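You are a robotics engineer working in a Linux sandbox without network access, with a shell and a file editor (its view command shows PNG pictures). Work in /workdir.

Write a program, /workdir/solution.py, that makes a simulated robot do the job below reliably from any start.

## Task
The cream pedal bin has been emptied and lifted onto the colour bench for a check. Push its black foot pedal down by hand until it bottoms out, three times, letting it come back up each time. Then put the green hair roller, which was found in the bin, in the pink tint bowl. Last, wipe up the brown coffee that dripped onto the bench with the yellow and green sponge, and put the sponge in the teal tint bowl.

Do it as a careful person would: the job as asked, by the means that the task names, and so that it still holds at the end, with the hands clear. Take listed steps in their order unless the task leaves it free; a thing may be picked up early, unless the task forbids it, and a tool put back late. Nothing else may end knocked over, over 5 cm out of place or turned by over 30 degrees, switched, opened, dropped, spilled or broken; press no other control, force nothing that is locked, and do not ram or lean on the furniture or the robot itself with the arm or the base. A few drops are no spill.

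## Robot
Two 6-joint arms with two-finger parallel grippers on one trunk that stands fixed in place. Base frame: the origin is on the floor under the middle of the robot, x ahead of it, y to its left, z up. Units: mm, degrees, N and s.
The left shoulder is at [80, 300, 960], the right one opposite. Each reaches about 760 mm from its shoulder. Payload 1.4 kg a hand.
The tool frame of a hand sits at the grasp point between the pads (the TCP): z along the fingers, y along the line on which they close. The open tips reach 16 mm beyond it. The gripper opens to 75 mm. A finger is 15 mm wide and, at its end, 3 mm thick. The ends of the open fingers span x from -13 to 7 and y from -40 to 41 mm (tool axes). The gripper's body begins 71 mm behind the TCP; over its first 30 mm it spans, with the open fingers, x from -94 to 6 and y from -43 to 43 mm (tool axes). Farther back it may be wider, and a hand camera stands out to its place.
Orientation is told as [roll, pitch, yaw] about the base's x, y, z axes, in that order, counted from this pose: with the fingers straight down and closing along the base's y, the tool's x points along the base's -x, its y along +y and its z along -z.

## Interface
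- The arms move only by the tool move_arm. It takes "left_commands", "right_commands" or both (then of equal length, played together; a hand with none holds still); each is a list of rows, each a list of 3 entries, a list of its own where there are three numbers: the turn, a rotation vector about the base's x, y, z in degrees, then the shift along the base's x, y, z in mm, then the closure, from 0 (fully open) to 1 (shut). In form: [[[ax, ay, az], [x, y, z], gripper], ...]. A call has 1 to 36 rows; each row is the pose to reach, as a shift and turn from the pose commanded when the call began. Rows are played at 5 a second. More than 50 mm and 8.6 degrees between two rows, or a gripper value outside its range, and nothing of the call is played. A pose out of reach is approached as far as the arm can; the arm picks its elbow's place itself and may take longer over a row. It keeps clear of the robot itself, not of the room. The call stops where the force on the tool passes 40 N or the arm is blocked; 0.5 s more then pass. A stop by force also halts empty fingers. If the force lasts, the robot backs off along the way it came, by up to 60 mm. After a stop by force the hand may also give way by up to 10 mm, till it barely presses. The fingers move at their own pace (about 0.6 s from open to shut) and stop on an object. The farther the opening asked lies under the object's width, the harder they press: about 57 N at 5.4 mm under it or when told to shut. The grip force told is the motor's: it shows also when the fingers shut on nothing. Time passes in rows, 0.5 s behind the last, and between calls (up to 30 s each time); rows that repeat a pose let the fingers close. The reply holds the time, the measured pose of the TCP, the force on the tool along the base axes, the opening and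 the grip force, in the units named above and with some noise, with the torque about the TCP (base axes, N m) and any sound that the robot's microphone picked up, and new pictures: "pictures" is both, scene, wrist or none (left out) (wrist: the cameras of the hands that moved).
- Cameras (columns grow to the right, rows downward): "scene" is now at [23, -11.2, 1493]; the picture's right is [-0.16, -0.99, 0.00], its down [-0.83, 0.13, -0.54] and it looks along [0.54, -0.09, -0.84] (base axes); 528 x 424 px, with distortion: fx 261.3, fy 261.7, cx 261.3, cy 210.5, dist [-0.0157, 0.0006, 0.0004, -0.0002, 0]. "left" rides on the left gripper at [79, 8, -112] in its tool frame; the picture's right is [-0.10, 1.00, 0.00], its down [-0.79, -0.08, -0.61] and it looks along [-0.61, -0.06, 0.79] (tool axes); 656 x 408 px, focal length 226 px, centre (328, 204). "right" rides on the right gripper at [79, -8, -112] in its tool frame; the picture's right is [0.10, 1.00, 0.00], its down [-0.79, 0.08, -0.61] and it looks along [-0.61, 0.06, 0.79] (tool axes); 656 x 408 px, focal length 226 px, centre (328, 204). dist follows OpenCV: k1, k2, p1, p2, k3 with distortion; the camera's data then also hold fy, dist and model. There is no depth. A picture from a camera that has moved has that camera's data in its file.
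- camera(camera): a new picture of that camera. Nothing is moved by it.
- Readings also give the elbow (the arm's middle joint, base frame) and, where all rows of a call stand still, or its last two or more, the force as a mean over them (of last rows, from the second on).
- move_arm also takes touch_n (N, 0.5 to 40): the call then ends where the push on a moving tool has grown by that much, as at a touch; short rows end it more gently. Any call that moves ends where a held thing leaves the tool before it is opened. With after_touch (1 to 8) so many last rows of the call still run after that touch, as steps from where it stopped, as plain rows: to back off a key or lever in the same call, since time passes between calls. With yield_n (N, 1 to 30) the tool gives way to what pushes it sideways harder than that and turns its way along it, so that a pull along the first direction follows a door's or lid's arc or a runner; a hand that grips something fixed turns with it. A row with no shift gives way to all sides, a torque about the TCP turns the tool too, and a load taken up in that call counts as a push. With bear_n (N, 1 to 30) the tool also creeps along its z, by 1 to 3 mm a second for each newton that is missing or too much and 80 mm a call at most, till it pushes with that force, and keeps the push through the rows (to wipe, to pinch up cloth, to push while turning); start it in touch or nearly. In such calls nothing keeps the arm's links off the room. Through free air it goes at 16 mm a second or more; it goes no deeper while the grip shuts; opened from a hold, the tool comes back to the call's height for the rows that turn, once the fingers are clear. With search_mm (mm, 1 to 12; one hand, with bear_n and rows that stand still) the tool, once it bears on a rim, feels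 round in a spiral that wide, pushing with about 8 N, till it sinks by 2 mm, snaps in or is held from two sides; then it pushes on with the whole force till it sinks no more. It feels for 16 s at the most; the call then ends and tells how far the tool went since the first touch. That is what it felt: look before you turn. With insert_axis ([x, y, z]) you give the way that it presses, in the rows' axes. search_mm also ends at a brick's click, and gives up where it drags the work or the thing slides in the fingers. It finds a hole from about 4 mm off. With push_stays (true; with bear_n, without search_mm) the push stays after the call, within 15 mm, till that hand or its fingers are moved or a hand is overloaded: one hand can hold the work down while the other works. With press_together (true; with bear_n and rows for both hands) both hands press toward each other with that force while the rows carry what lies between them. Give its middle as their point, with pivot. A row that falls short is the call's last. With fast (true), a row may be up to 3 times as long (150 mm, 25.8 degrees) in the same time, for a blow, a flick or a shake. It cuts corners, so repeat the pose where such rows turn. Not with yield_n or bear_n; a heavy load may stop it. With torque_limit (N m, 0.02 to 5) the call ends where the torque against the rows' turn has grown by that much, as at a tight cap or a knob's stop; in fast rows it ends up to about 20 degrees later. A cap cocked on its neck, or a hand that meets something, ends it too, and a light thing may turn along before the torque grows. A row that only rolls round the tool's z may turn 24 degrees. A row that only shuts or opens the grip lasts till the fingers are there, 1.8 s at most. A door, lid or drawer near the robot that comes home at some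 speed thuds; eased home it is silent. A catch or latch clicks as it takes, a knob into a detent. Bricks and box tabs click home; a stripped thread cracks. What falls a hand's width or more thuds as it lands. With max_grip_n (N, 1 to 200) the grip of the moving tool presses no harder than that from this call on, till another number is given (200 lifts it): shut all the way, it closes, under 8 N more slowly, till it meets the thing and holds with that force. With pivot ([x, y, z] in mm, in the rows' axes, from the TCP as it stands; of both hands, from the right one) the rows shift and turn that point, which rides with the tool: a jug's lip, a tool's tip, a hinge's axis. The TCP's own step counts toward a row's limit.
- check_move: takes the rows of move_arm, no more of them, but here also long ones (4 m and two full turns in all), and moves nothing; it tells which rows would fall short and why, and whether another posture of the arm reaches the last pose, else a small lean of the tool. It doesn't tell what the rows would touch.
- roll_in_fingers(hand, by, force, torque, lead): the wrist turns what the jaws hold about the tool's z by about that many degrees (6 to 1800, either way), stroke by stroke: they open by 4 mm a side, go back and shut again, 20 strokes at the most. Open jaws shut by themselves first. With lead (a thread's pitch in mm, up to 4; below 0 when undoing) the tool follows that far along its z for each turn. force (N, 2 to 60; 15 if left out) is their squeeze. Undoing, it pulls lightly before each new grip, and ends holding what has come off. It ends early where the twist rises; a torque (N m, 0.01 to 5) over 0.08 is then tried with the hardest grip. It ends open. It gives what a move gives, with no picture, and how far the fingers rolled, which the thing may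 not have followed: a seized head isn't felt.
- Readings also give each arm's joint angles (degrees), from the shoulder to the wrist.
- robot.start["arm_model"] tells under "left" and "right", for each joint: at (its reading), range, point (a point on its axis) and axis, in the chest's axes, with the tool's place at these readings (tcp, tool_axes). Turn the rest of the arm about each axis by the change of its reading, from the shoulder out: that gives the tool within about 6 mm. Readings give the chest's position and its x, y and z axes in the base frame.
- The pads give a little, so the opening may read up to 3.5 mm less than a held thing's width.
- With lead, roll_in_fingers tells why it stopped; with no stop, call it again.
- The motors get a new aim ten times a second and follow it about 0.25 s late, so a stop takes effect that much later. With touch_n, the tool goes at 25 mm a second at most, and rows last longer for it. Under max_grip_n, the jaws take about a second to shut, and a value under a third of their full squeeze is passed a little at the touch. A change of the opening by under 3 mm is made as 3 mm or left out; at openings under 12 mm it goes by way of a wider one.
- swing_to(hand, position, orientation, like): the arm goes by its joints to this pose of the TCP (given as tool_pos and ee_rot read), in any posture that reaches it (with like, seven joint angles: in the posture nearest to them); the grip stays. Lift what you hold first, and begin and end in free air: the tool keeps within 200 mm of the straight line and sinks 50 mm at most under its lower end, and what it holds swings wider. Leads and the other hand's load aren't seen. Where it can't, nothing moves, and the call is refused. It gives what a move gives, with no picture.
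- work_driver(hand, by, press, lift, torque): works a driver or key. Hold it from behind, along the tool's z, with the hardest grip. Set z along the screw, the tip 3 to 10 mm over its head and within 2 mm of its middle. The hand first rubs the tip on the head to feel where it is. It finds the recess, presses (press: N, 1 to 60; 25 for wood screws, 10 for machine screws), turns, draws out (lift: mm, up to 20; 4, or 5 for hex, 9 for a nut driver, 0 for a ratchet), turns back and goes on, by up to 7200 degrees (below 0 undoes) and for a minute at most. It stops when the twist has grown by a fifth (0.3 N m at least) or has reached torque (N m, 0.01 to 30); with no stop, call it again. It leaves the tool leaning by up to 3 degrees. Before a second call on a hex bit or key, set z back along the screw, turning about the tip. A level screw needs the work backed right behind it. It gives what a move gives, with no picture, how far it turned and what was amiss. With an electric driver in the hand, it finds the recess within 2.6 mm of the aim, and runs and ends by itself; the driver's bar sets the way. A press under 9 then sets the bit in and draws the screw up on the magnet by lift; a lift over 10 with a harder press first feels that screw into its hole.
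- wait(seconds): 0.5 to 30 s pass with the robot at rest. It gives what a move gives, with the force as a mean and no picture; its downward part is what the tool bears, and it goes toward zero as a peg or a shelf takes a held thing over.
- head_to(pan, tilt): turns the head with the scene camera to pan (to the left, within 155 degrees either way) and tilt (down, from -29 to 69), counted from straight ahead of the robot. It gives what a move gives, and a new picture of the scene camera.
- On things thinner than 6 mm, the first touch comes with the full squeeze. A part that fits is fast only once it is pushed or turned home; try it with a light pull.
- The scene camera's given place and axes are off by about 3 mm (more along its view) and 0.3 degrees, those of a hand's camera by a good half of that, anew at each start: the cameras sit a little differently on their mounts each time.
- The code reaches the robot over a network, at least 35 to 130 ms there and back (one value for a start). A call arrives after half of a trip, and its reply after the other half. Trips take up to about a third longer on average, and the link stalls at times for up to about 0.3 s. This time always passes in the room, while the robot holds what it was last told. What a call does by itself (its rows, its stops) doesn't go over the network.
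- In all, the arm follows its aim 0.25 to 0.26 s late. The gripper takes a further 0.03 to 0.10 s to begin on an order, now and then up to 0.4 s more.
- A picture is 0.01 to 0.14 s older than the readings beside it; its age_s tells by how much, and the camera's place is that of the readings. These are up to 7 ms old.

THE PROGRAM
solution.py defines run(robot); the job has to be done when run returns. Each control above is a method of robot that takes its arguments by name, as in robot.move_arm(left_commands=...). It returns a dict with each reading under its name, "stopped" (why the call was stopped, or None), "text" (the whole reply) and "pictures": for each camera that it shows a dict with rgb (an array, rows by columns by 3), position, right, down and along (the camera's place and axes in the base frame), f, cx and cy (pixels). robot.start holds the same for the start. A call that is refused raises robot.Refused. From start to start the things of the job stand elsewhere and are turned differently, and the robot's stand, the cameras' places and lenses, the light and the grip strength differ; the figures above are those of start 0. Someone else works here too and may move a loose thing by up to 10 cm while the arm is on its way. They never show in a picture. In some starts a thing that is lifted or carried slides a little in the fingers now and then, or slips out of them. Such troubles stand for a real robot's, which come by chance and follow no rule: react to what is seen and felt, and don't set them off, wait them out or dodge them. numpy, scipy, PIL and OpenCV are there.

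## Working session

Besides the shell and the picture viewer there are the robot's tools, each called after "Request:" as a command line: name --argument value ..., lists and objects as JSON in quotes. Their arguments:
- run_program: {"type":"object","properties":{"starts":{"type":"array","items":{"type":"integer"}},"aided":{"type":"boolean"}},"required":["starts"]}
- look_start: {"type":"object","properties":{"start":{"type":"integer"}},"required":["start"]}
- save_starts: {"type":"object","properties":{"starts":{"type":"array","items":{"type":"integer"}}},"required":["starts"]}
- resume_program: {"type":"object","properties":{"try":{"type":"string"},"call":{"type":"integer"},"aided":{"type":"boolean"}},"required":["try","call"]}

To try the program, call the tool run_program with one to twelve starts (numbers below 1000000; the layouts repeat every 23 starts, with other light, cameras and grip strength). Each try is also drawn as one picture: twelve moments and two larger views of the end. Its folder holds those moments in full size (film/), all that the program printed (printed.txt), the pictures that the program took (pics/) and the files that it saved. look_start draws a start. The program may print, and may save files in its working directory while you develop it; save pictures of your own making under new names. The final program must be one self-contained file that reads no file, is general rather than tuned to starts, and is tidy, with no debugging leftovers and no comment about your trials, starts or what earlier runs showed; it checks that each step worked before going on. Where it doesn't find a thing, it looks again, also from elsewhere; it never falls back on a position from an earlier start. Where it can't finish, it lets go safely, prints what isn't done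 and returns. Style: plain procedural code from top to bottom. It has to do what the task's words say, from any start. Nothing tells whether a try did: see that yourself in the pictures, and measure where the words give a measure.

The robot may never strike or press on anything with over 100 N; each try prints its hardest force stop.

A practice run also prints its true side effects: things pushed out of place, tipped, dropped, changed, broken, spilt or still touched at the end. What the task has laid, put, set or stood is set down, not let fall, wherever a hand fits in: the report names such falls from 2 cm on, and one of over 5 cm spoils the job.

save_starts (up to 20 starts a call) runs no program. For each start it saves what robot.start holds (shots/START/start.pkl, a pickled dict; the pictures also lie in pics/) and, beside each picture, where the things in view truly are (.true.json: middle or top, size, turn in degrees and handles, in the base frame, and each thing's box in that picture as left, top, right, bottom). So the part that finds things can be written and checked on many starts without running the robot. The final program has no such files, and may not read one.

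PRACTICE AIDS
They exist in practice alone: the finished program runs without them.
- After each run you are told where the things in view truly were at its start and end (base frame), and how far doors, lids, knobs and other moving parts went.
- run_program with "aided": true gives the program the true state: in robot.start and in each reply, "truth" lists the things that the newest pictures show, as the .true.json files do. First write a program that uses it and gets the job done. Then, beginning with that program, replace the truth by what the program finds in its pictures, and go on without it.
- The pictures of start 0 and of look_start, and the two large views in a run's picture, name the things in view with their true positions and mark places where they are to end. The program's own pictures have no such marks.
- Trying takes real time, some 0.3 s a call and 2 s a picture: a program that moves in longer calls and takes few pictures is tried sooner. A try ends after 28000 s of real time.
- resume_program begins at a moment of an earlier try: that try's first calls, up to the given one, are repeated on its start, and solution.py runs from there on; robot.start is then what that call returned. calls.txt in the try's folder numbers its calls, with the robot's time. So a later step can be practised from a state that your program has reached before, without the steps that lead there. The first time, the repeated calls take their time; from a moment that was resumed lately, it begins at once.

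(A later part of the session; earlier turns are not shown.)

```bash
cd /workdir && sed -n 420,1000p dev/main.py
```

```text
    """Finds the values for which draw(values) looks like the picture; also gives the overlap, 0 to 1."""
    x = np.zeros(len(spread))
    colours = sorted({c for _, c in draw(x) if c})
    seen = np.dstack([view[c] for c in colours]).astype(np.float32)
    others = np.any([view[c] for c in ('green', 'yellow', 'teal', 'pink') if c not in colours], 0)
    known = view['known'] & ~(cv2.dilate(others.astype(np.uint8), np.ones((3, 3))).astype(bool) & ~seen.any(2))
    for blur in blurs:
        u = project(view, np.vstack([p for p, c in draw(x * spread) if c]))
        low = np.clip(u.min(0) - 3 * blur - 3, 0, seen.shape[1::-1]).astype(int)
        high = np.clip(u.max(0) + 3 * blur + 4, 0, seen.shape[1::-1]).astype(int)
        if (high - low).min() < 6:
            return x * spread, 0.0
        stride = int(max(1, blur // 2, np.sqrt(np.prod(high - low) / 5000)))
        window = np.s_[low[1]:high[1]:stride, low[0]:high[0]:stride]
        pixels = np.dstack(np.mgrid[window][::-1]).reshape(-1, 2).astype(np.float32)
        target, weight = cv2.blur(seen, (stride | 1, stride | 1)).reshape(seen.shape)[window], known[window][..., None]
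        model = lambda v: paint(view, draw(v * spread), pixels, stride, colours).reshape(target.shape)
        gain = 8 * stride / np.sqrt((high - low).sum())
        misfit = lambda v: np.r_[gain * cv2.GaussianBlur((model(v) - target) * weight, (0, 0), blur / stride).ravel(), v]
        slope = lambda v: (np.array([misfit(v + 0.02 * e) for e in np.eye(len(v))]) - misfit(v)).T / 0.02
        x = least_squares(misfit, x, slope, max_nfev=14, xtol=1e-3, ftol=1e-3).x
    drawn = model(x)
    near = weight * cv2.dilate((drawn.max(2) > 0.5).astype(np.uint8), np.ones((7, 7)))[..., None]
    return x * spread, float((np.minimum(drawn, target) * near).sum() / ((np.maximum(drawn, target) * near).sum() + 5))


def fit(view, thing, leeway, yaw_leeway, blurs):
    """The thing's best place in a picture, the overlap there and, for a hand's camera, the hand's error."""
    parts, tcp = SHAPES[thing['shape']]['parts'], view.get('tcp')

    def draw(x):
        drawn = [(placed(points, thing['at'] + x[:2], thing['yaw'] + x[2]), colour) for points, colour in parts]
        if tcp is None:
            return drawn
        turn = Rot.from_rotvec(x[6:], degrees=True).as_matrix()
        return [(tcp + (points - tcp - x[3:6]) @ turn, colour) for points, colour in drawn]

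    spread = [leeway, leeway, yaw_leeway] + ([] if tcp is None else [8, 8, 6, 3, 3, 3])
    x, overlap = match(view, draw, np.array(spread, float), blurs)
    return dict(thing, at=thing['at'] + x[:2], yaw=thing['yaw'] + x[2]), overlap, x[3:]


def blobs(mask):
    """Pixel lists of the connected parts of a mask."""
    count, labels, stats, _ = cv2.connectedComponentsWithStats(mask.astype(np.uint8))
    return [np.argwhere(labels == k)[:, ::-1] for k in range(1, count) if stats[k, 4] >= 12]


def on_bench(point):
    return 300 < point[0] < 900 and abs(point[1]) < 700


def find(view, name):
    """Looks for the roller, the sponge or a bowl anywhere in a picture."""
    shapes = [shape for shape in SHAPES if shape.startswith(name)]
    mask = np.any([view[colour] for _, colour in SHAPES[name]['parts']], 0) & view['known']
    scale = 4 if 'tcp' in view else 1
    best, best_overlap = None, 0.68
    for blob in blobs(cv2.morphologyEx(mask.astype(np.uint8), cv2.MORPH_CLOSE, np.ones((3, 3)))):
        at = back_project(view, blob.mean(0), BENCH + SHAPES[name]['solids'][0][4] / 2)[0]
        outline = project(view, placed(np.vstack([points for points, _ in SHAPES[name]['parts']]), at, 0))
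        if not on_bench(at) or not 0.3 < len(blob) / cv2.contourArea(cv2.convexHull(outline.astype(np.float32))) < 2.5:
            continue
        for shape in shapes:
            guesses = [dict(shape=shape, at=at[:2], yaw=yaw) for yaw in SHAPES[shape]['yaws']]
            guesses = sorted((fit(view, guess, 20, 10, [2 * scale])[:2] for guess in guesses), key=lambda g: -g[1])
            thing, overlap, _ = fit(view, guesses[0][0], 20, 20, [scale, 1] if scale > 1 else [1])
            overlap -= 0.02 * (shape != name)
            if overlap > best_overlap:
                best, best_overlap = thing, overlap
    return best


def find_bin(view):
    """Finds the bin by its black pedal, base ring and lid rim against the light wall and bench."""
    dark = cv2.GaussianBlur(view['dark'].astype(np.float32), (0, 0), 1.5)
    arc = lambda radius, z: [-radius * level(a) + z * UP for a in (-60, -45, -30, 30, 45, 60)]
    marks = [(arc(125, 11), 1.0), (arc(126, BIN_HEIGHT - 3), 1.0), (arc(122, 60) + arc(122, 290), -1.0),
             (arc(160, 0), -1.0), ([[-PEDAL_AHEAD + x, y, PEDAL_TOP] for x in (-12, 12) for y in (-28, 0, 28)], 1.0)]
    places = level_grid(np.arange(520., 900, 6), np.arange(-400., 400, 6), 0).reshape(-1, 1, 3)
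    yaws = range(-45, 46, 15)
    scores = np.array([sum(sign * sample(view, dark, places + placed(np.array(points), (0, 0), yaw)).mean(1)
                           for points, sign in marks) for yaw in yaws])
    turn, place = np.unravel_index(scores.argmax(), scores.shape)
    thing, overlap, _ = fit(view, dict(shape='bin', at=places[place, 0, :2], yaw=yaws[turn]), 10, 10, [2, 1])
    return thing if scores.max() > 1.2 and overlap > 0.55 else None


def find_coffee(view):
    """Bench points of the brown patch that lies on bare bench."""
    grid = level_grid(np.arange(330., 760, 3), np.arange(-600., 600, 3), BENCH)
    brown, bare = sample(view, view['brown'], grid), sample(view, view['bare'], grid)
    best, best_score = None, 0.5
    for blob in blobs(brown):
        patch = np.zeros(brown.shape, np.uint8)
        patch[blob[:, 1], blob[:, 0]] = 1
        around = cv2.dilate(patch, np.ones((15, 15))) > cv2.dilate(patch, np.ones((7, 7)))
        size = 3 * np.ptp(blob, axis=0)
        score = bare[around].mean()
        if 25 < size.min() and size.max() < 140 and blob[:, 1].max() < len(grid) - 1 and score > best_score:
            best, best_score = grid[blob[:, 1], blob[:, 0]], score
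    return best


def scene_view(robot):
    """A new picture of the scene camera, with the arms masked out."""
    view = read_picture(robot.camera(camera='scene')['pictures']['scene'])
    mask = np.zeros(view['known'].shape, np.uint8)
    for hand in SIDE:
        middles, radii = arm_balls(hand, joints_now(hand), opening_now(hand))
        depths = (middles - view['position']) @ view['along']
        for pixel, radius, depth in zip(project(view, middles), radii, depths):
            if depth > 100:
                cv2.circle(mask, tuple(int(k) for k in pixel), int((radius + 8) * view['f'] / depth), 1, -1)
    view['known'] = mask == 0
    return view


def hand_view(robot, hand):
    """A new picture of a hand's camera, with the hand masked out."""
    view = read_picture(robot.camera(camera=hand)['pictures'][hand])
    p, R = tool_pose(hand)
    finger = np.array([[x, opening_now(hand) / 2 + y, z]
                       for z, back, thick in ((FINGER_TIP, -8, 3), (-52, -82, 25), (-72, -88, 25))
                       for x in (back, 7) for y in (0, thick)])
    body = np.array(list(product((-94, 6), (-52, 52), (-58, -105))))
    mask = np.zeros(view['known'].shape, np.uint8)
    for part in (finger, finger * [1, -1, 1], body):
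        cv2.fillConvexPoly(mask, cv2.convexHull(project(view, p + part @ R.T).astype(np.int32)), 1)
    return dict(view, tcp=p, known=cv2.dilate(mask, np.ones((11, 11))) == 0)


def survey(robot, needed):
    """With both arms out of the way, finds the things anew; turns the head till the needed ones are seen."""
    for hand in SIDE:
        park(robot, hand)
    seen = {}
    for pan, tilt in ((0, 50), (-22, 56), (22, 56), (0, 66)):
        if latest.get('head') != (pan, tilt):
            latest['reply'], latest['head'] = robot.head_to(pan=pan, tilt=tilt), (pan, tilt)
        view = latest['survey'] = scene_view(robot)
        if latest.get('coffee') is None:
            latest['coffee'] = find_coffee(view)
        for name in ('bin', 'pink bowl', 'teal bowl', 'sponge', 'roller'):
            thing = seen.get(name) or (find_bin(view) if name == 'bin' else find(view, name))
            if thing:
                seen[name] = thing
            if thing and name == 'sponge':
                view = dict(view, green=view['green'] & ~silhouette(view, thing, 3))
        if all(name in seen or name == 'coffee' and latest['coffee'] is not None for name in needed):
            break
    world.update(seen)
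    for name in ('sponge', 'roller'):
        if name not in seen:
            world.pop(name, None)
    missing = [name for name in needed if name not in seen and (name != 'coffee' or latest['coffee'] is None)]
    if missing:
        print('not found:', ', '.join(missing))
    return not missing


def silhouette(view, thing, margin):
    """Mask of the pixels that a thing covers."""
    points = placed(np.vstack([points for points, _ in SHAPES[thing['shape']]['parts']]), thing['at'], thing['yaw'])
    mask = np.zeros(view['known'].shape, np.uint8)
    cv2.fillConvexPoly(mask, cv2.convexHull(np.rint(project(view, points)).astype(np.int32)), 1)
    return cv2.dilate(mask, np.ones((margin, margin))) > 0


def sight(view, name):
    """The hand's error (shift, turn) from a thing in its camera; None if the thing is not where it was."""
    thing, overlap, error = fit(view, world[name], 1.5, 2.0, [12, 5, 1.5])
    print(f'   sight {name} overlap {overlap:.2f} error {error.round(1)} dyaw {thing["yaw"] - world[name]["yaw"]:.1f}') #DEV
    if overlap < (0.65 if name == 'bin' else 0.78) or np.linalg.norm(error[:3]) > 32 or np.linalg.norm(error[3:]) > 11:
        return None
    extra = Rot.from_euler('z', world[name]['yaw'] - thing['yaw'], degrees=True)
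    shift = error[:3] + np.r_[world[name]['at'] - thing['at'], 0]
    return shift, (extra * Rot.from_rotvec(error[3:], degrees=True)).as_matrix()


def as_read(p, R, error):
    """The readings at which the hand truly has this pose."""
    return p - error[0], error[1].T @ R


def home_in(robot, hand, name, p, R, error, within):
    """Moves and looks in turn till the hand is truly at a pose near the thing. Gives its error, or None."""
    for _ in range(3):
        if error is None or not reach(robot, hand, *as_read(p, R, error), 10.0, within - 1):
            return None
        error = sight(hand_view(robot, hand), name)
        if error and miss_size(tool_pose(hand)[0] + error[0] - p, R) < within:
            break
    return error


# ---------------------------------------------------------------- the pedal

def plan_press():
    """The hand, the tool pose on the pedal's top and its tilt that keep best clear of the other things."""
    bin_, obstacles = world['bin'], solids()
    best = None
    for hand, aside, swing, tilt, roll in product(SIDE, (0, -14, 14), (0, -15, 15, -30, 30), (30, 35, 40, 45),
                                                  (0, -30, 30, -60, 60, -85, 85)):
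        cost = 0.2 * tilt + 0.1 * abs(aside) + 0.05 * abs(swing) + 0.02 * abs(roll)
        if best and 22 - cost <= best[0]:
            continue
        tip = placed(np.array([-PEDAL_AHEAD + 3, aside, PEDAL_TOP]), bin_['at'], bin_['yaw'])
        R = orient(bearing(hand, tip) + swing, tilt, roll=roll)
        p = tip - FINGER_TIP * R[:, 2]
        poses = [joints_for(hand, p + dz * UP, R) for dz in (-PEDAL_STROKE - 4, 0, 40)]
        if min(spare_reach(q) for q in poses) < 20:
            continue
        low = obstacles.copy()
        low[low[:, 7] == PEDAL_TOP, 7] = 0
        gap = min(clearance(hand, q, 0, low, free_tips=True) for q in poses)
        if best is None or min(gap, 22) - cost > best[0]:
            best = min(gap, 22) - cost, gap, hand, p, R
            dev = aside, swing, tilt, roll #DEV
    print('   press plan', best[1], best[2], dev) #DEV
    return best[2:] if best and best[1] > 0 else None


def lid_is_open(robot):
    """Whether the bin's dark inside shows."""
    view = scene_view(robot)
    mouth = placed(rings((20, BIN_HEIGHT), (50, BIN_HEIGHT), (80, BIN_HEIGHT)), world['bin']['at'], 0)
    return sample(view, view['dark'], mouth).mean() > 0.5


def push_to_bottom(robot, hand, p, R, first_force):
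    """Pushes down harder and harder till the pedal goes no farther. Gives the force that moved it, or None."""
    def push(height, force):
        q = joints_within_reach(hand, np.r_[p[:2], height], R)
        return move(robot, hand, [q + arms[hand]['trim'] + give(hand, q, -force * UP)], 10.0, rest=1)

    if not push(p[2], 5.0):
        return None
    top = height = tool_pose(hand)[0][2]
    robot.camera(camera=hand) #DEV
    needed, clicked = None, False
    for force in np.arange(first_force, 37, 3.0):
        went_on = push(height, force)
        clicked = clicked or 'click' in latest['heard']
        before, height = height, tool_pose(hand)[0][2]
        print(f'   push {force} travel {top - height:.1f} {(tool_pose(hand)[0] - p).round()} {latest["reply"][hand + "_ft_force"]} {latest["heard"]}', [t['now'] for t in latest['reply'].get('truth') or [] if t['name'] == 'pedal']) #DEV
        if not went_on:
            return needed if needed and force > needed else None
        if needed is None and (clicked or top - height > PEDAL_STROKE):
            needed = force
        elif needed and before - height < 5:
            return needed if lid_is_open(robot) else None
    return None


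def let_pedal_up(robot, hand, p, R):
    """Takes the load off, lifts the fingers slowly and waits till the lid is down again."""
    move(robot, hand, [joints_within_reach(hand, np.r_[p[:2], tool_pose(hand)[0][2]], R)], 14.0)
    reach(robot, hand, p - 16 * UP, R, 2.0)
    reach(robot, hand, p + 8 * UP, R, 0.8)
    reach(robot, hand, p + 25 * UP, R, 8.0)
    for _ in range(4):
        if not lid_is_open(robot):
            return True
        latest['reply'] = robot.wait(seconds=1.5)
    return False


def press_pedal(robot):
    presses, force = 0, 8.0
    for attempt in range(4):
        plan = survey(robot, ['bin']) and plan_press()
        if not plan:
            continue
        hand, p, R = plan
        back = level(world['bin']['yaw'])
        travel(robot, hand, np.r_[(p - 45 * back)[:2], HOVER + 15], R, FULL_OPENING)
        error = sight(hand_view(robot, hand), 'bin')
        move(robot, hand, [arms[hand]['aim']], rest=3, opening=0.0, max_grip_n=20)
        error = home_in(robot, hand, 'bin', p + 25 * UP, R, error, 7.0)
        if error is None:
            continue
        p, R = as_read(p, R, error)
        while presses < 3:
            reach(robot, hand, p + 14 * UP, R, 8.0, within=5.0)
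            needed = push_to_bottom(robot, hand, p, R, force)
            came_up = let_pedal_up(robot, hand, p, R)
            presses += needed is not None
            if needed is None or not came_up:
                break
            force = max(8.0, needed - 6)
        reach(robot, hand, np.r_[(p - 45 * back)[:2], HOVER + 15], R, 15.0)
        if presses == 3:
            return came_up or not lid_is_open(robot)
    return False


# ---------------------------------------------------------------- taking and setting down

def way_out(R):
    """The step along the pads' faces that raises the tool by 1 mm."""
    way = UP - R[2, 1] * R[:, 1]
    return way / way[2]


def plan_grip(name, hands, tilts, best_tilt):
    """A grip across the thing's width that is in reach and keeps clear of the other things."""
    thing, obstacles = world[name], solids(but=[name])
    shape = SHAPES[thing['shape']]
    upright = len(shape['yaws']) == 1
    slides = (0, -8, 8, -16, 16) if name == 'sponge' else (0,)
    best = None
    for hand in hands:
        headings = bearing(hand, thing['at']) + np.arange(-75, 76, 15) if upright else thing['yaw'] + np.array([0, 180])
        for heading, tilt, lean, slide in product(headings, tilts, (0,) if upright else (0, -5, 5, -10, 10), slides):
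            swing = abs((heading - bearing(hand, thing['at']) + 180) % 360 - 180)
            cost = 0.3 * abs(tilt - best_tilt) + 0.4 * abs(lean) + 0.25 * abs(slide) + 0.03 * swing
            if best and 18 - cost <= best['score']:
                continue
            R = orient(heading, tilt, lean)
            p = (np.r_[thing['at'], BENCH + shape['grip_height'] - 4] + slide * level(heading)
                 + (4 + 0.3 * abs(lean)) * way_out(R))
            poses = [joints_for(hand, at, R) for at in (p, p + 30 * way_out(R), np.r_[p[:2], HOVER + 15])]
            spare = min(spare_reach(q) for q in poses)
            if spare < 8:
                continue
            gap = min(clearance(hand, q, FULL_OPENING, obstacles) for q in poses)
            score = min(gap, 18) - cost - 0.2 * max(0, 30 - spare)
            if best is None or score > best['score']:
                best = dict(score=score, gap=gap, hand=hand, p=p, R=R, heading=heading, tilt=tilt, slide=slide)
                best['lean'] = lean #DEV
    print('   grip plan', best and {k: v for k, v in best.items() if k != 'R'}) #DEV
    return best


def holding(hand):
    """Whether the fingers are still on what they took."""
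    held = arms[hand]['held']
    if held and not SHAPES[held['shape']]['least_opening'] < opening_now(hand) < 62:
        print(f"the {held['name']} is not in the fingers")
        arms[hand]['held'] = None
    return arms[hand]['held'] is not None


def take(robot, name, grip):
    """Goes down on the thing, correcting by the hand's camera, grips it and lifts it."""
    hand, p, R = grip['hand'], grip['p'], grip['R']
    shape = SHAPES[world[name]['shape']]
    if not travel(robot, hand, np.r_[(p - 25 * level(grip['heading']))[:2], HOVER], R, FULL_OPENING):
        return False
    above = p + (BENCH + shape['height'] + 24 - p[2]) * way_out(R)
    error = home_in(robot, hand, name, above, R, sight(hand_view(robot, hand), name), 5.5)
    for within in (None, 4.0):
        if error is None or not reach(robot, hand, *as_read(p, R, error), 6.0, within):
            return False
        error = sight(hand_view(robot, hand), name)
        miss = tool_pose(hand)[0] + error[0] - p if error else None
        print('   miss', error and (miss @ orient(grip['heading'], 0) * [-1, 1, -1]).round(1)) #DEV
        if error is None or abs(miss @ R[:, 1]) > 6 + 0.5 * (30 - shape['solids'][0][2]):
            return False
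        if np.linalg.norm(miss) < 4.5:
            break
    if np.linalg.norm(miss) > 11:
        return False
    move(robot, hand, [arms[hand]['aim']], rest=8, opening=0.0, max_grip_n=shape['squeeze'])
    thing = world.pop(name)
    R_level = orient(grip['heading'], grip['tilt'])
    middle = np.r_[thing['at'], BENCH + shape['height'] / 2]
    points = placed(np.vstack([points for points, _ in shape['parts']]), thing['at'], thing['yaw'])
    arms[hand]['held'] = dict(name=name, shape=thing['shape'], tilt=grip['tilt'], turn=R.T @ error[1] @ R,
                              middle=(middle - p - miss) @ R_level * [1, 0, 1], points=(points - p) @ R_level)
    if holding(hand):
        rise(robot, hand, p[2] - error[0][2] + BOWL_HEIGHT + 16)
    if not holding(hand):
        let_go(robot, hand)
    return holding(hand)


def carrying_pose(hand, middle, heading, tilt):
    """The true tool pose that brings the middle of the held thing to a point."""
    R = orient(heading, tilt)
    return middle - R @ arms[hand]['held']['middle'], R


def let_go(robot, hand, opening=FULL_OPENING):
    """Opens the fingers where they are and lifts them away."""
    move(robot, hand, [arms[hand]['aim']], rest=4, opening=opening)
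    arms[hand]['held'] = None
    rise(robot, hand, tool_pose(hand)[0][2] + 30, 6.0)
    rise(robot, hand, HOVER + 15)


def set_on_bench(robot, hand):
    """Sets the held thing down on a bare spot from which it is easy to take again."""
    held, view, obstacles = arms[hand]['held'], latest['survey'], solids()
    taker = 'left' if held['name'] == 'sponge' else 'right'
    height = SHAPES[held['shape']]['height']
    best = None
    for spot in level_grid(np.arange(380., 620, 15), np.arange(-400., 460, 20), BENCH).reshape(-1, 3):
        bare = sample(view, view['bare'], placed(rings((30, 0), (60, 0), (80, 0)), spot, 0)).mean()
        for swing in (0, -30, 30, -60, 60) if bare > 0.75 else ():
            p, R = carrying_pose(hand, spot + height / 2 * UP, bearing(taker, spot) + swing, held['tilt'])
            q = joints_for(hand, p, R)
            again = joints_for(taker, p, orient(bearing(taker, spot) + swing, 40))
            if min(spare_reach(q), spare_reach(again), spare_reach(joints_for(hand, p + 75 * UP, R))) < 20:
                continue
            score = (min(clearance(hand, q, FULL_OPENING, obstacles, held['points']), 35) + 150 * bare
                     - 0.1 * abs(swing) - 0.04 * np.linalg.norm(p - tool_pose(hand)[0]))
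            if best is None or score > best[0]:
                best = score, p, R @ held['turn'].T
    if best:
        _, p, R = best
        rise(robot, hand, p[2] + BOWL_HEIGHT + 16)
        if travel(robot, hand, p + (BOWL_HEIGHT + 16) * UP, R) and holding(hand):
            reach(robot, hand, p + 12 * UP, R, 10.0)
            reach(robot, hand, p - 4 * UP, R, 4.0)
    else:
        p, R = tool_pose(hand)
        reach(robot, hand, np.r_[p[:2], BENCH + SHAPES[held['shape']]['grip_height']], R, 6.0)
    let_go(robot, hand)


def plan_bowl(hand, name, rest_height):
    """The true tool pose in which the held thing rests in the middle of the bowl."""
    held, obstacles = arms[hand]['held'], solids(but=[name])
    middle = np.r_[world[name]['at'], BENCH + rest_height]
    rim = placed(rings((BOWL_RADIUS, BOWL_HEIGHT)), middle, 0)
    best = None
    for swing, extra, short in product((0, -10, 10, -20, 20, -35, 35), range(0, 31, 3), (0, 4, 8)):
        heading = bearing(hand, middle) + swing
        p, R = carrying_pose(hand, middle - short * level(heading), heading, held['tilt'] + extra)
        poses = [joints_for(hand, p + dz * UP, R) for dz in (0, 70)]
        spare = min(spare_reach(q) for q in poses)
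        if spare < 6:
            continue
        gap = min(min(clearance(hand, q, FULL_OPENING, obstacles) for q in poses),
                  np.linalg.norm(rim - p - R @ BODY_BALLS[-1, :3], axis=1).min() - 26)
        score = min(gap, 18) - 0.5 * extra - 0.06 * abs(swing) - 0.5 * short - 0.35 * max(0, 20 - spare)
        if best is None or score > best[0]:
            best = score, p, R, heading
            dev = swing, extra, short, round(gap), round(spare) #DEV
    print('   bowl plan', best and dev) #DEV
    return best and best[1:]


def put_in_bowl(robot, hand, name):
    """Carries the held thing over the bowl, centres it by the hand's camera, lowers it and lets go."""
    held = arms[hand]['held']
    half = SHAPES[held['shape']]['height'] / 2
    rest_height = 38.0 if held['name'] == 'sponge' else half + 4
    for _ in range(4):
        plan = plan_bowl(hand, name, rest_height)
        if not plan:
            break
        p, R, heading = plan
        over = p + (BOWL_HEIGHT + 22 + half - rest_height) * UP
        if not (travel(robot, hand, over - 45 * level(heading) + 8 * UP, R @ held['turn'].T) and holding(hand)):
            break
        view = hand_view(robot, hand)
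        error = sight(view, name)
        if error and reach(robot, hand, *as_read(over, R, error), 10.0, 6.0) and holding(hand):
            view = hand_view(robot, hand)
            error = sight(view, name)
        if not holding(hand):
            break
        if error is None:
            moved = find(view, name) or find(scene_view(robot), name)
            if moved is None:
                break
            print(f'the {name} has been moved')
            world[name] = moved
            continue
        if (reach(robot, hand, *as_read(p + 22 * UP, R, error), 8.0, 6.0)
                and reach(robot, hand, *as_read(p, R, error), 4.0)):
            let_go(robot, hand, FULL_OPENING if held['name'] == 'sponge' else 62.0)
        if not holding(hand):
            break
    if holding(hand):
        set_on_bench(robot, hand)


def lies_in(name, bowl_name):
    """Whether the last survey shows the thing inside the bowl's rim."""
    view = latest['survey']
    rim = project(view, placed(rings((BOWL_RADIUS + 2, BOWL_HEIGHT)), world[bowl_name]['at'], 0))
    inside = np.zeros(view['known'].shape, np.uint8)
    cv2.fillConvexPoly(inside, np.rint(rim).astype(np.int32), 1)
    mask = np.any([view[colour] for _, colour in SHAPES[name]['parts']], 0)
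    pixel_area = (((world[bowl_name]['at'][0] - view['position'][0]) ** 2 + 600 ** 2) / view['f'] ** 2)
    for blob in blobs(mask):
        share = inside[blob[:, 1], blob[:, 0]]
        if share.sum(): print('   lies_in', name, share.mean(), share.sum() * pixel_area) #DEV
        if share.mean() > 0.8 and share.sum() * pixel_area > (2000 if name == 'sponge' else 300):
            return True
    return False


# ---------------------------------------------------------------- the roller

def roller_to_bowl(robot):
    for attempt in range(7):
        if not survey(robot, ['pink bowl']):
            continue
        if lies_in('roller', 'pink bowl'):
            return True
        if attempt < 6 and ('roller' in world or survey(robot, ['roller'])):
            grip = plan_grip('roller', ['right'], range(15, 56, 5), 30)
            if grip and take(robot, 'roller', grip):
                put_in_bowl(robot, 'right', 'pink bowl')
    return False


# ---------------------------------------------------------------- the coffee

def coffee_left(robot, hand, coffee):
    """Moves the sponge aside and gives the bench points around the patch that still look brown."""
    middle = coffee.mean(0)
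    radius = np.linalg.norm(coffee - middle, axis=1).max() + 20
    grid = level_grid(*(np.arange(k - radius - 20, k + radius + 20, 3) for k in middle[:2]), BENCH)
    distance = np.linalg.norm(grid - middle, axis=2)
    for aside in (radius + 70, radius + 120):
        spot = middle + [-20, aside, 60]
        travel(robot, hand, *carrying_pose(hand, spot, bearing(hand, spot), arms[hand]['held']['tilt']))
        if not holding(hand):
            return coffee
        view = scene_view(robot)
        visible = sample(view, view['known'], grid)
        if visible[distance < radius - 15].all():
            break
    tone = sample(view, view['tone'], grid)
    bench = visible & (sample(view, view['bare'] | view['brown'], grid) | (distance < radius - 15))
    brownness = np.where(bench, 1 - tone[..., 2] / (tone[..., 0] + 0.01), 0)
    brownness = np.where(bench, brownness - np.median(brownness[bench & (distance > radius - 10)]), 0)
    brownness = cv2.GaussianBlur(brownness, (0, 0), 1.5)
    print('   brownness', brownness[distance < radius].max().round(3), visible[distance < radius].mean()) #DEV
    return grid[(brownness > 0.035) & (distance < radius)]


def wipe(robot, hand, coffee):
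    """Presses the sponge on the bench and strokes it to and fro over the points, lane by lane."""
    held, obstacles = arms[hand]['held'], solids()
    half = SHAPES[held['shape']]['height'] / 2
    best = None
    for swing in (0, -15, 15, -30, 30, -45, 45, -60, 60):
        heading = bearing(hand, coffee.mean(0)) + swing
        ahead, aside = level(heading), level(heading + 90)
        near, far = (coffee @ ahead).min(), (coffee @ ahead).max()
        spread = max((far - near) / 2 - 24, 8)
        lanes = (near + far) / 2 + np.array([0, 0, -1, -1, 1, 1]) * spread
        ends = (coffee @ aside).max() + 14, (coffee @ aside).min() - 14
        corners = [lane * ahead + ends[(k + end) % 2] * aside + (BENCH + half) * UP
                   for k, lane in enumerate(lanes) for end in (0, 1)]
        poses = [carrying_pose(hand, corner, heading, held['tilt']) for corner in corners]
        qs = [joints_for(hand, p, R) for p, R in poses]
        gap = min(clearance(hand, q, opening_now(hand), obstacles, held['points']) for q in qs)
        score = min(gap, 30) - 0.1 * abs(swing) - max(0, 20 - min(spare_reach(q) for q in qs))
        if best is None or score > best[0]:
            best = score, [p for p, _ in poses], poses[0][1] @ held['turn'].T
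            dev = swing, round(gap), (far - near).round(), np.ptp(ends).round() #DEV
    print('   wipe plan', dev) #DEV
    _, points, R = best
    if not (travel(robot, hand, points[0] + 45 * UP, R) and reach(robot, hand, points[0] + 8 * UP, R, 10.0)):
        return
    q = joints_within_reach(hand, points[0], R)
    if not (move(robot, hand, [q + give(hand, q, -4.0 * UP)], 6.0, rest=1) and holding(hand)):
        return
    height = tool_pose(hand)[0][2]
    print('   wipe height', height - points[0][2]) #DEV
    goals = []
    for start, end in zip(points, points[1:]):
        way = end - start
        if np.linalg.norm(way) > 1:
            force = WIPE_FORCE * (0.5 * way / np.linalg.norm(way) - UP)
            for point in np.linspace(start, end, 3):
                q = joints_within_reach(hand, np.r_[point[:2], height], R)
                goals.append(q + give(hand, q, force))
    if move(robot, hand, goals, 14.0):
        reach(robot, hand, np.r_[points[-1][:2], height + 45], R)


def take_sponge(robot):
```

```bash
cd /workdir && sed -n 1000,1060p dev/main.py && cat dev/mk.sh && cat dev/wrap.py && cat dev/lg.py && cat dev/held.py && cat dev/lay.py
```

```text
def take_sponge(robot):
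    """Takes the sponge with the left hand; one that lies awkwardly is first moved to a better spot."""
    grip = plan_grip('sponge', ['left'], (30, 35, 40, 45), 40)
    if grip is None or grip['gap'] < 5:
        other = plan_grip('sponge', SIDE, range(10, 46, 5), 30)
        if other and (grip is None or other['gap'] > grip['gap'] + 3):
            if take(robot, 'sponge', other):
                set_on_bench(robot, other['hand'])
            return False
    return grip is not None and take(robot, 'sponge', grip)


def wipe_and_put_away(robot):
    """Whether the bench is clean, and whether the sponge lies in the teal bowl."""
    survey(robot, ['coffee', 'teal bowl', 'sponge'])
    coffee = left = latest['coffee']
    rounds = 0
    for _ in range(7):
        if 'sponge' in world and take_sponge(robot):
            while left is not None and len(left) and rounds < 6 and holding('left'):
                rounds += 1
                wipe(robot, 'left', left)
                if holding('left') and rounds > 1:
                    left = coffee_left(robot, 'left', coffee)
            if holding('left') and 'teal bowl' in world:
                put_in_bowl(robot, 'left', 'teal bowl')
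            elif holding('left'):
                set_on_bench(robot, 'left')
        if survey(robot, ['teal bowl']) and lies_in('sponge', 'teal bowl'):
            return left is not None and not len(left), True
        if 'sponge' not in world:
            survey(robot, ['sponge'])
    return left is not None and not len(left), False


# ---------------------------------------------------------------- the job

def run(robot):
    for table in (world, arms, latest):
        table.clear()
    latest['reply'] = robot.start
    for hand in SIDE:
        arms[hand] = dict(aim=joints_now(hand), trim=np.zeros(6), closure=0.0, held=None, parked=False)
    done = dict.fromkeys(['press the pedal three times', 'put the roller in the pink bowl',
                          'wipe up the coffee', 'put the sponge in the teal bowl'], False)
    try:
        done['press the pedal three times'] = press_pedal(robot)
        done['put the roller in the pink bowl'] = roller_to_bowl(robot)
        done['wipe up the coffee'], done['put the sponge in the teal bowl'] = wipe_and_put_away(robot)
    except robot.Refused as refusal:
        print('a call was refused:', refusal)
    for hand in SIDE:
        if holding(hand):
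            set_on_bench(robot, hand)
        park(robot, hand)
    for step, finished in done.items():
        print('done:' if finished else 'NOT DONE:', step)
cd /workdir
if [ "$1" = final ]; then grep -v '#DEV$' dev/main.py > solution.py; else cat dev/main.py dev/wrap.py > solution.py; fi


import pickle as _pk, time as _tm, builtins as _bi
_run = run
_out = []
def print(*a):
    t = ' '.join(str(x) for x in a).replace('np.float64', ''); _out.append(t)
    if not t.startswith(' ') and not t.startswith('done'): _bi.print(t[:110])
class _Spy:
    def __init__(s, r): s.r = r; s.start = r.start; s.Refused = r.Refused; s.log = [('start', {}, r.start, {}, {})]; s.truth = {}
    def __getattr__(s, n):
        def f(**k):
            r = getattr(s.r, n)(**k)
            s.log.append((n, k, r, {a: dict(b) for a, b in world.items()}, {h: dict(a) for h, a in arms.items()}))
            for t in r.get('truth') or []:
                if t['name'] in ('sponge', 'hair roller', 'tint bowl'):
                    key = t['name'] if t['name'] != 'tint bowl' else 'pink' if t['centre'][1] < -50 else 'teal' if t['centre'][1] < 360 and abs(t['yaw'] + 90) > 1 else None
                    c = ([int(v) for v in t['centre']], t.get('tilt'))
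                    if key and s.truth.get(key) != c: print('      T', len(s.log) - 1, r.get('time'), key, *c)
                    s.truth[key] = c
            if 'heard' in r['text'] and n != 'camera': print('      call', len(s.log) - 1, r.get('time'), [l for l in r['text'].splitlines() if l.startswith('heard')])
            return r
        return f
def run(robot):
    s = _Spy(robot); t = _tm.process_time(); _out.clear()
    try: _run(s)
    finally:
        _pk.dump(s.log, open('log.pkl', 'wb')); print(' cpu', round(_tm.process_time() - t)); open('dev.txt', 'w').write('\n'.join(_out) + '\n')
import pickle,sys,numpy as np,cv2
sys.path.insert(0,'/workdir/dev')
import main as M
from main import *
from lay import layout
np.set_printoptions(precision=1,suppress=True,linewidth=200)
class Fake:
    def __init__(s,r): s.r=r
    def camera(s,camera): return s.r
def load(run): return pickle.load(open(f'/workdir/runs/{run}/log.pkl','rb'))
def state(L,i):
    j=max(k for k in range(i+1) if 'left_tool_pos' in L[k][2])
    M.latest['reply']=L[j][2]; M.world.clear(); M.world.update(L[i][3]); M.arms.clear(); M.arms.update(L[i][4])
def view_at(L,i):
    state(L,i); cam=L[i][1]['camera']
    return M.scene_view(Fake(L[i][2])) if cam=='scene' else M.hand_view(Fake(L[i][2]),cam)
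def cams(L,which): return [i for i,e in enumerate(L) if e[0]=='camera' and e[1]['camera'] in which]
def parts_of(thing,view=None,x=None):
    d=[(placed(p,thing['at'],thing['yaw']),c) for p,c in M.SHAPES[thing['shape']]['parts']]
    if x is None or not len(x): return d
    t=view['tcp']; T=Rot.from_rotvec(x[3:6],degrees=True).as_matrix()
    return [(t+(p-t-x[:3])@T,c) for p,c in d]
def show(view,parts,K=1,label=None,tint=True):
    im=view['rgb'][:,:,::-1].copy()
    im[~view['known']]=(im[~view['known']]*.6+[60,0,0]).astype(np.uint8)
    for c,col in (('green',(0,255,0)),('yellow',(0,255,255)),('teal',(255,255,0)),('pink',(255,0,255)),('dark',(255,160,80)),('black',(255,160,80))):
        if tint and any(k==c for _,k in parts): m=view[c]&view['known']; im[m]=(im[m]*.65+np.array(col)*.35).astype(np.uint8)
    im=cv2.resize(im,None,fx=K,fy=K,interpolation=cv2.INTER_CUBIC)
    for P,c in parts:
        h=cv2.convexHull((((project(view,P)+.5)*K-.5).clip(-5000,5000)*8).astype(np.int32))
        cv2.polylines(im,[h],True,(0,0,255),1,cv2.LINE_AA,3)
    if label: cv2.putText(im,str(label),(3,18),0,.6,(0,255,255),2)
    return im
def sheet(ims,cols,name='z'):
    ims=list(ims)
    while len(ims)%cols: ims.append(ims[0]*0)
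    cv2.imwrite(f'/workdir/dev/{name}.png',np.vstack([np.hstack(ims[i:i+cols]) for i in range(0,len(ims),cols)]))
import sys; sys.path.insert(0,'/workdir/dev')
from lg import *
for run in sys.argv[1:]:
    L=load(run); o=[]; started=False
    for i,(n,k,r,W,A) in enumerate(L):
        if n!='move_arm': continue
        h='left' if 'left_commands' in k else 'right'
        if 'max_grip_n' in k and i>30: o.append(f'\n  {h} grip'); started=True
        elif not A[h]['held']: continue
        state(L,i); p,R=tool_pose(h); name='hair roller' if (A[h]['held'] or {'name':'roller' if h=='right' else 'sponge'})['name']=='roller' else 'sponge'
        T=[t for t in r.get('truth') or [] if t['name']==name]
        o.append(f"{i}:{r[h+'_opening']:.0f}/{r[h+'_grasp_force']:.0f}"+(str(((np.array(T[0]['centre'])-p)@R).round().astype(int)).replace('  ',' ').replace('[ ','[') if T else ''))
        if len(o)>45: break
    print(run,' '.join(o))
import json,os,numpy as np
from kin import *
def layout(T):
    W={}
    for t in T:
        c=np.array(t['centre'],float)
        if t['name']=='pedal': W['pedal']=np.array([t['pivot'][0]-245,t['pivot'][1],904.])
        if t['name']=='hair roller': W['roller']=c
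        if t['name']=='sponge':
            q=np.array(t['corners'])[:,:2]; e=max((q[1]-q[0],q[2]-q[1]),key=np.linalg.norm)
            W['sponge']=c; W['syaw']=np.degrees(np.arctan2(e[1],e[0]))
    for t in T:
        if t['name']=='tint bowl':
            c=np.array(t['centre'],float); a=np.radians(t['yaw']); c[:2]-=18*np.array([np.cos(a),np.sin(a)])
            d=c[1]-W['pedal'][1]
            k='pink' if d<0 else 'teal' if d<310 else 'black'
            W[k]=c; W[k+'_yaw']=t['yaw']
    return W
def load(s): return layout(json.load(open(f'/workdir/shots/{s}/pics/000_scene.true.json'))['things'])
SS=[s for s in range(23) if s not in(4,8)]
def cyl(C,c,r,top):
    a=np.hypot(C[:,0]-c[0],C[:,1]-c[1])-r; b=C[:,2]-top
    return np.hypot(np.maximum(a,0),np.maximum(b,0))+np.minimum(np.maximum(a,b),0)
def box(C,c,yaw,hx,hy,top):
    t=np.radians(yaw); d=C[:,:2]-c[:2]
    q=np.c_[abs(d@[np.cos(t),np.sin(t)])-hx,abs(d@[-np.sin(t),np.cos(t)])-hy,C[:,2]-top]
def clear(W,C,r,skip=()):
    d={'bench':C[:,2]-860,'bin':cyl(C,W['pedal']+[150,0,0],125,1230),'pedal':box(C,W['pedal'],0,24,40,904),
       'roller':cyl(C,W['roller'],19,915),'sponge':box(C,W['sponge'],W['syaw'],45,30,892)}
    for k in('pink','teal','black'):
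        if k in W: d[k]=cyl(C,W[k],70,916)
    return {k:(v-r).min() for k,v in d.items() if k not in skip}
def ok(h,p,R,m=8):
    o=posture(h,p,R); q=o['q']
    return o['reach']>m and abs(q[3])<84 and abs(q[4])<75 and abs(q[5])<112
```

```bash
cd /workdir && cat runs/009_start10/dev.txt | cut -c1-220 | head -150; ls runs/009_start10
```

```text
      T 1 1.6 hair roller [561, -137, 887] 0
      T 1 1.6 pink [543, -480, 888] 0
      T 1 1.6 sponge [527, 30, 876] None
   press plan 23.740965589845786 right (0, 0, 40, 60)
   sight bin overlap 0.83 error [ 11.2  13.4 -10.5  -5.4   2.8  -0.6] dyaw 2.8
   sight bin overlap 0.86 error [ 4.1  9.2 -8.7 -1.7 -0.8 -2.4] dyaw 1.9
   sight bin overlap 0.84 error [ 5.5 13.5 -9.3 -5.3  0.9 -3.8] dyaw 3.8
   push 8.0 travel 1.6 [-10.  -2.  -5.] [-4.2, -1.8, 10.0]  [0.0]
   push 11.0 travel 2.9 [-10.  -3.  -7.] [-1.5, -0.2, 13.8]  [0.0]
   push 14.0 travel 7.6 [-11.  -3. -11.] [-2.0, -1.6, 14.9]  [0.7]
   push 17.0 travel 22.5 [-12.  -4. -26.] [1.8, 0.8, 14.2]  [3.8]
      call 22 38.1 ['heard: click']
   push 20.0 travel 38.5 [-13.  -5. -42.] [0.4, 1.1, 18.1] heard: click [6.5]
   push 23.0 travel 45.5 [-15.  -5. -49.] [-4.5, -2.0, 23.5]  [6.5]
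   push 26.0 travel 47.0 [-15.  -5. -51.] [-3.3, -1.0, 30.9]  [6.5]
      call 27 50.3 ['heard: thud']
   push 14.0 travel 7.0 [-11.  -3. -11.] [-5.2, -1.5, 12.4]  [0.6]
   push 17.0 travel 21.9 [-11.  -3. -26.] [1.0, 0.2, 14.2]  [3.7]
      call 36 67.7 ['heard: click']
   push 20.0 travel 37.6 [-13.  -3. -41.] [-1.5, -0.5, 17.7] heard: click [6.5]
   push 23.0 travel 45.5 [-15.  -4. -49.] [-2.5, -1.0, 23.5]  [6.5]
   push 26.0 travel 47.3 [-15.  -5. -51.] [-2.6, -0.8, 29.0]  [6.5]
      call 41 80.0 ['heard: thud']
   push 14.0 travel 6.6 [-10.  -3. -11.] [-3.6, -1.0, 14.1]  [0.5]
   push 17.0 travel 20.0 [-11.  -3. -24.] [0.5, 1.0, 14.1]  [3.4]
      call 50 97.4 ['heard: click']
   push 20.0 travel 37.6 [-12.  -4. -42.] [0.5, 1.7, 16.7] heard: click [6.5]
   push 23.0 travel 45.2 [-13.  -4. -49.] [-2.0, 0.0, 25.1]  [6.5]
   push 26.0 travel 46.8 [-14.  -4. -51.] [-2.7, -0.4, 29.5]  [6.5]
      call 55 109.7 ['heard: thud']
   grip plan {'score': (14.1), 'gap': (21.380197685713853), 'hand': 'right', 'p': array([ 556.37328096, -136.10214653,  893.        ]), 'heading': (48.27274395286808), 'tilt': 40, 'slide': 0, 'lean': 0}
   sight roller overlap 0.91 error [ 5.6  7.8 -5.1 -3.8  3.6  0.7] dyaw -0.4
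   sight roller overlap 0.90 error [ 3.4  4.2 -5.8 -2.5  1.6  1.4] dyaw -0.6
   sight roller overlap 0.91 error [ 6.7  7.4 -6.2 -5.4  4.5  1. ] dyaw -0.5
   sight roller overlap 0.90 error [ 2.3  6.1 -6.  -2.2  1.4  2.4] dyaw -1.1
   sight roller overlap 0.90 error [ 2.6  2.3 -5.6  3.  -2.6  2.3] dyaw -1.0
   miss [-3.3 -1.8  3.8]
   sight roller overlap 0.90 error [ 2.3  1.9 -5.   1.9 -1.3  2.1] dyaw -1.0
   miss [-0.9  0.5 -0.1]
      T 78 145.6 hair roller [560, -136, 888] 0
      T 79 147.6 hair roller [560, -136, 955] 1
   bowl plan (0, 0, 0, 48, 80)
      T 80 151.7 hair roller [515, -448, 963] 1
   sight pink bowl overlap 0.95 error [ 1.6  4.  -3.1 -1.2  1.3 -1.3] dyaw 0.9
      T 82 153.5 hair roller [554, -467, 963] 6
   sight pink bowl overlap 0.95 error [ 0.4  2.9 -3.  -1.8  1.  -1. ] dyaw 0.6
      T 84 155.9 hair roller [558, -468, 913] 6
      T 85 157.8 hair roller [559, -468, 893] 6
      T 85 157.8 pink [543, -481, 888] 0
      T 86 159.6 hair roller [562, -467, 891] 0
   lies_in roller 1.0 1401.392446213717
   grip plan None
   grip plan {'score': (-0.11479153750267601), 'gap': (12.275986103538644), 'hand': 'right', 'p': array([533.15465047,  46.05378816, 887.        ]), 'heading': (55.915991867607495), 'tilt': 40, 'slide': 16, 'lean': -10}
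   sight sponge overlap 0.96 error [ 3.1  1.5 -7.5 -0.7 -0.2  0.7] dyaw -0.2
   sight sponge overlap 0.96 error [ 4.5  0.2 -6.5 -0.8  0.2  1.1] dyaw -0.0
   sight sponge overlap 0.95 error [ 2.8  2.8 -5.4 -0.9  0.1  1.1] dyaw -0.5
   miss [2.3 2.8 3.3]
   sight sponge overlap 0.95 error [ 3.1  2.6 -5.7 -0.9 -0.2  0.9] dyaw -0.4
   miss [-0.1  0.1  0.4]
      T 101 187.2 sponge [529, 32, 878] None
      T 102 189.8 sponge [535, 29, 938] None
      T 103 193.1 sponge [484, -109, 925] None
      T 104 195.2 sponge [488, -109, 885] None
      T 105 196.6 sponge [490, -105, 880] None
      T 106 198.6 sponge [492, -120, 877] None
      T 107 201.7 sponge [490, -125, 876] None
   grip plan {'score': (14.14422740170218), 'gap': (22.337700413564058), 'hand': 'left', 'p': array([ 488.32922103, -123.7226575 ,  884.        ]), 'heading': (331.5948487600159), 'tilt': 45, 'slide': 0, 'lean': 0}
   sight sponge overlap 0.95 error [  5.6  15.  -20.9   5.    0.6   0.4] dyaw 0.2
   sight sponge overlap 0.95 error [  5.8  15.4 -21.4   5.2   1.   -0.2] dyaw 0.0
   sight sponge overlap 0.90 error [  4.4  22.8 -13.9   2.5  -7.    3.4] dyaw -1.2
   miss [-5.8  4.5  6.2]
      T 118 221.2 sponge [489, -126, 876] None
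   sight sponge overlap 0.94 error [  3.6  18.2 -19.1   4.7   1.    1.3] dyaw -0.3
   miss [ 1.5 -2.1 -4.6]
      T 121 228.8 sponge [487, -131, 878] None
      T 122 231.1 sponge [473, -140, 944] None
   wipe plan (0, 18, (76.0), (102.0))
      T 123 237.1 sponge [587, 280, 906] None
      T 124 238.7 sponge [592, 280, 879] None
      T 125 240.8 sponge [592, 280, 877] None
   wipe height 11.601922054284387
      T 126 248.6 sponge [567, 209, 876] None
      T 127 256.2 sponge [594, 267, 877] None
      T 128 258.5 sponge [600, 281, 907] None
   wipe plan (0, 18, (76.0), (102.0))
      T 129 259.7 sponge [586, 280, 893] None
      T 130 261.3 sponge [592, 281, 879] None
      T 131 263.4 sponge [592, 280, 877] None
   wipe height 11.501922054284364
      T 132 271.2 sponge [566, 205, 876] None
      T 133 278.8 sponge [594, 264, 877] None
      T 134 281.0 sponge [600, 282, 908] None
      T 135 283.1 sponge [558, 360, 895] None
   brownness 0.013 1.0
   bowl plan (0, 24, 0, 31, 25)
      T 137 286.5 sponge [712, 192, 942] None
      T 137 286.5 teal [760, 150, 888] 0
   sight teal bowl overlap 0.94 error [ -1.6  13.4 -23.1   2.1   5.6  -1.4] dyaw 1.1
      T 139 288.5 sponge [754, 159, 951] None
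      T 139 288.5 teal [796, 141, 888] 0
   sight teal bowl overlap 0.92 error [-39.7  14.6 -28.3   3.    3.8  -1.9] dyaw 1.2
      T 142 292.9 sponge [607, 129, 930] None
      T 142 292.9 teal [804, 142, 888] 0
      T 143 295.0 sponge [611, 127, 879] None
      T 144 296.4 sponge [613, 127, 877] None
      T 145 298.0 sponge [616, 126, 876] None
   grip plan {'score': (17.001371604958443), 'gap': (31.51627789341469), 'hand': 'left', 'p': array([613.98173155, 128.54827179, 884.        ]), 'heading': (340.6176636680812), 'tilt': 40, 'slide': 0, 'lean': 0}
   sight sponge overlap 0.95 error [  0.2   8.5 -17.9   2.7   2.2  -0.4] dyaw 0.2
   sight sponge overlap 0.95 error [  0.4  10.5 -16.4   2.7   2.6  -0.3] dyaw 0.4
   sight sponge overlap 0.96 error [  1.   11.4 -16.6   2.6   2.6  -0.5] dyaw 0.3
   sight sponge overlap 0.95 error [  1.   11.7 -16.7   2.7   2.7  -0.6] dyaw 0.1
   sight sponge overlap 0.91 error [-3.  14.5 -7.   0.6 -7.2  2.2] dyaw -0.6
   miss [-5.8  0.4  3.5]
      T 173 331.3 sponge [615, 125, 876] None
   sight sponge overlap 0.95 error [ -4.8   7.4 -15.7   3.1   3.   -0.1] dyaw 0.1
   miss [ 4.  -2.3 -6.4]
      T 175 337.3 sponge [611, 116, 876] None
      T 176 339.3 sponge [602, 102, 922] None
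   bowl plan None
      T 177 342.9 sponge [605, 258, 919] None
      T 178 345.0 sponge [612, 258, 880] None
      T 179 346.4 sponge [614, 258, 878] None
      T 180 348.2 sponge [615, 258, 876] None
   grip plan {'score': (17.986522300949893), 'gap': (34.69515492759179), 'hand': 'left', 'p': array([612.90377861, 260.95224478, 884.        ]), 'heading': (-4.4889525115040785), 'tilt': 40, 'slide': 0, 'lean': 0}
   sight sponge overlap 0.95 error [ -0.9   5.  -16.6   1.5   2.3  -1.2] dyaw 0.3
   sight sponge overlap 0.96 error [ -1.    7.7 -15.4   1.6   2.8  -0.9] dyaw 0.5
   sight sponge overlap 0.96 error [ -0.8   7.6 -15.    1.6   2.8  -1.2] dyaw 0.4
   sight sponge overlap 0.96 error [ -0.7   7.2 -15.4   1.6   2.9  -1. ] dyaw 0.6
   sight sponge overlap 0.91 error [-5.1  8.7 -6.2  1.8 -6.1  0.9] dyaw -0.2
   miss [-5.1 -0.3  3.5]
   sight sponge overlap 0.95 error [ -1.2   5.2 -11.4   1.9   2.8  -0.7] dyaw 0.3
   miss [ 3.2 -1.2 -6.2]
      T 204 381.3 sponge [616, 256, 877] None
      T 205 383.4 sponge [612, 255, 929] None
   bowl plan None
      T 206 386.4 sponge [606, 146, 917] None
      T 207 388.4 sponge [612, 144, 880] None
      T 208 389.8 sponge [614, 144, 878] None
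      T 209 391.8 sponge [615, 143, 876] None
   grip plan {'score': (17.999310296131803), 'gap': (34.69515492759178), 'hand': 'left', 'p': array([613.46486293, 146.2001153 , 884.        ]), 'heading': (-15.552833230397457), 'tilt': 40, 'slide': 0, 'lean': 0}
   sight sponge overlap 0.95 error [ -0.    8.9 -17.3   2.6   2.   -0.9] dyaw 0.7
   sight sponge overlap 0.96 error [  0.8  10.9 -16.6   2.5   2.6  -1.4] dyaw 0.6
   sight sponge overlap 0.96 error [  0.7  11.2 -16.5   2.5   2.7  -1.5] dyaw 0.5
   sight sponge overlap 0.96 error [  0.8  11.  -16.5   2.6   2.7  -1.3] dyaw 0.6
   sight sponge overlap 0.91 error [-3.6 15.3 -6.3  1.6 -7.9  1.9] dyaw -0.5
   miss [-6.2  1.5  4.2]
   sight sponge overlap 0.95 error [ -4.6   7.9 -14.6   3.1   2.8  -0.5] dyaw 0.4
   miss [ 3.1 -2.3 -5.9]
      T 236 428.2 sponge [612, 134, 877] None
      T 237 430.5 sponge [603, 121, 923] None
calls.txt
dev.txt
film
film.png
log.pkl
pics
printed.txt
solution.py
```

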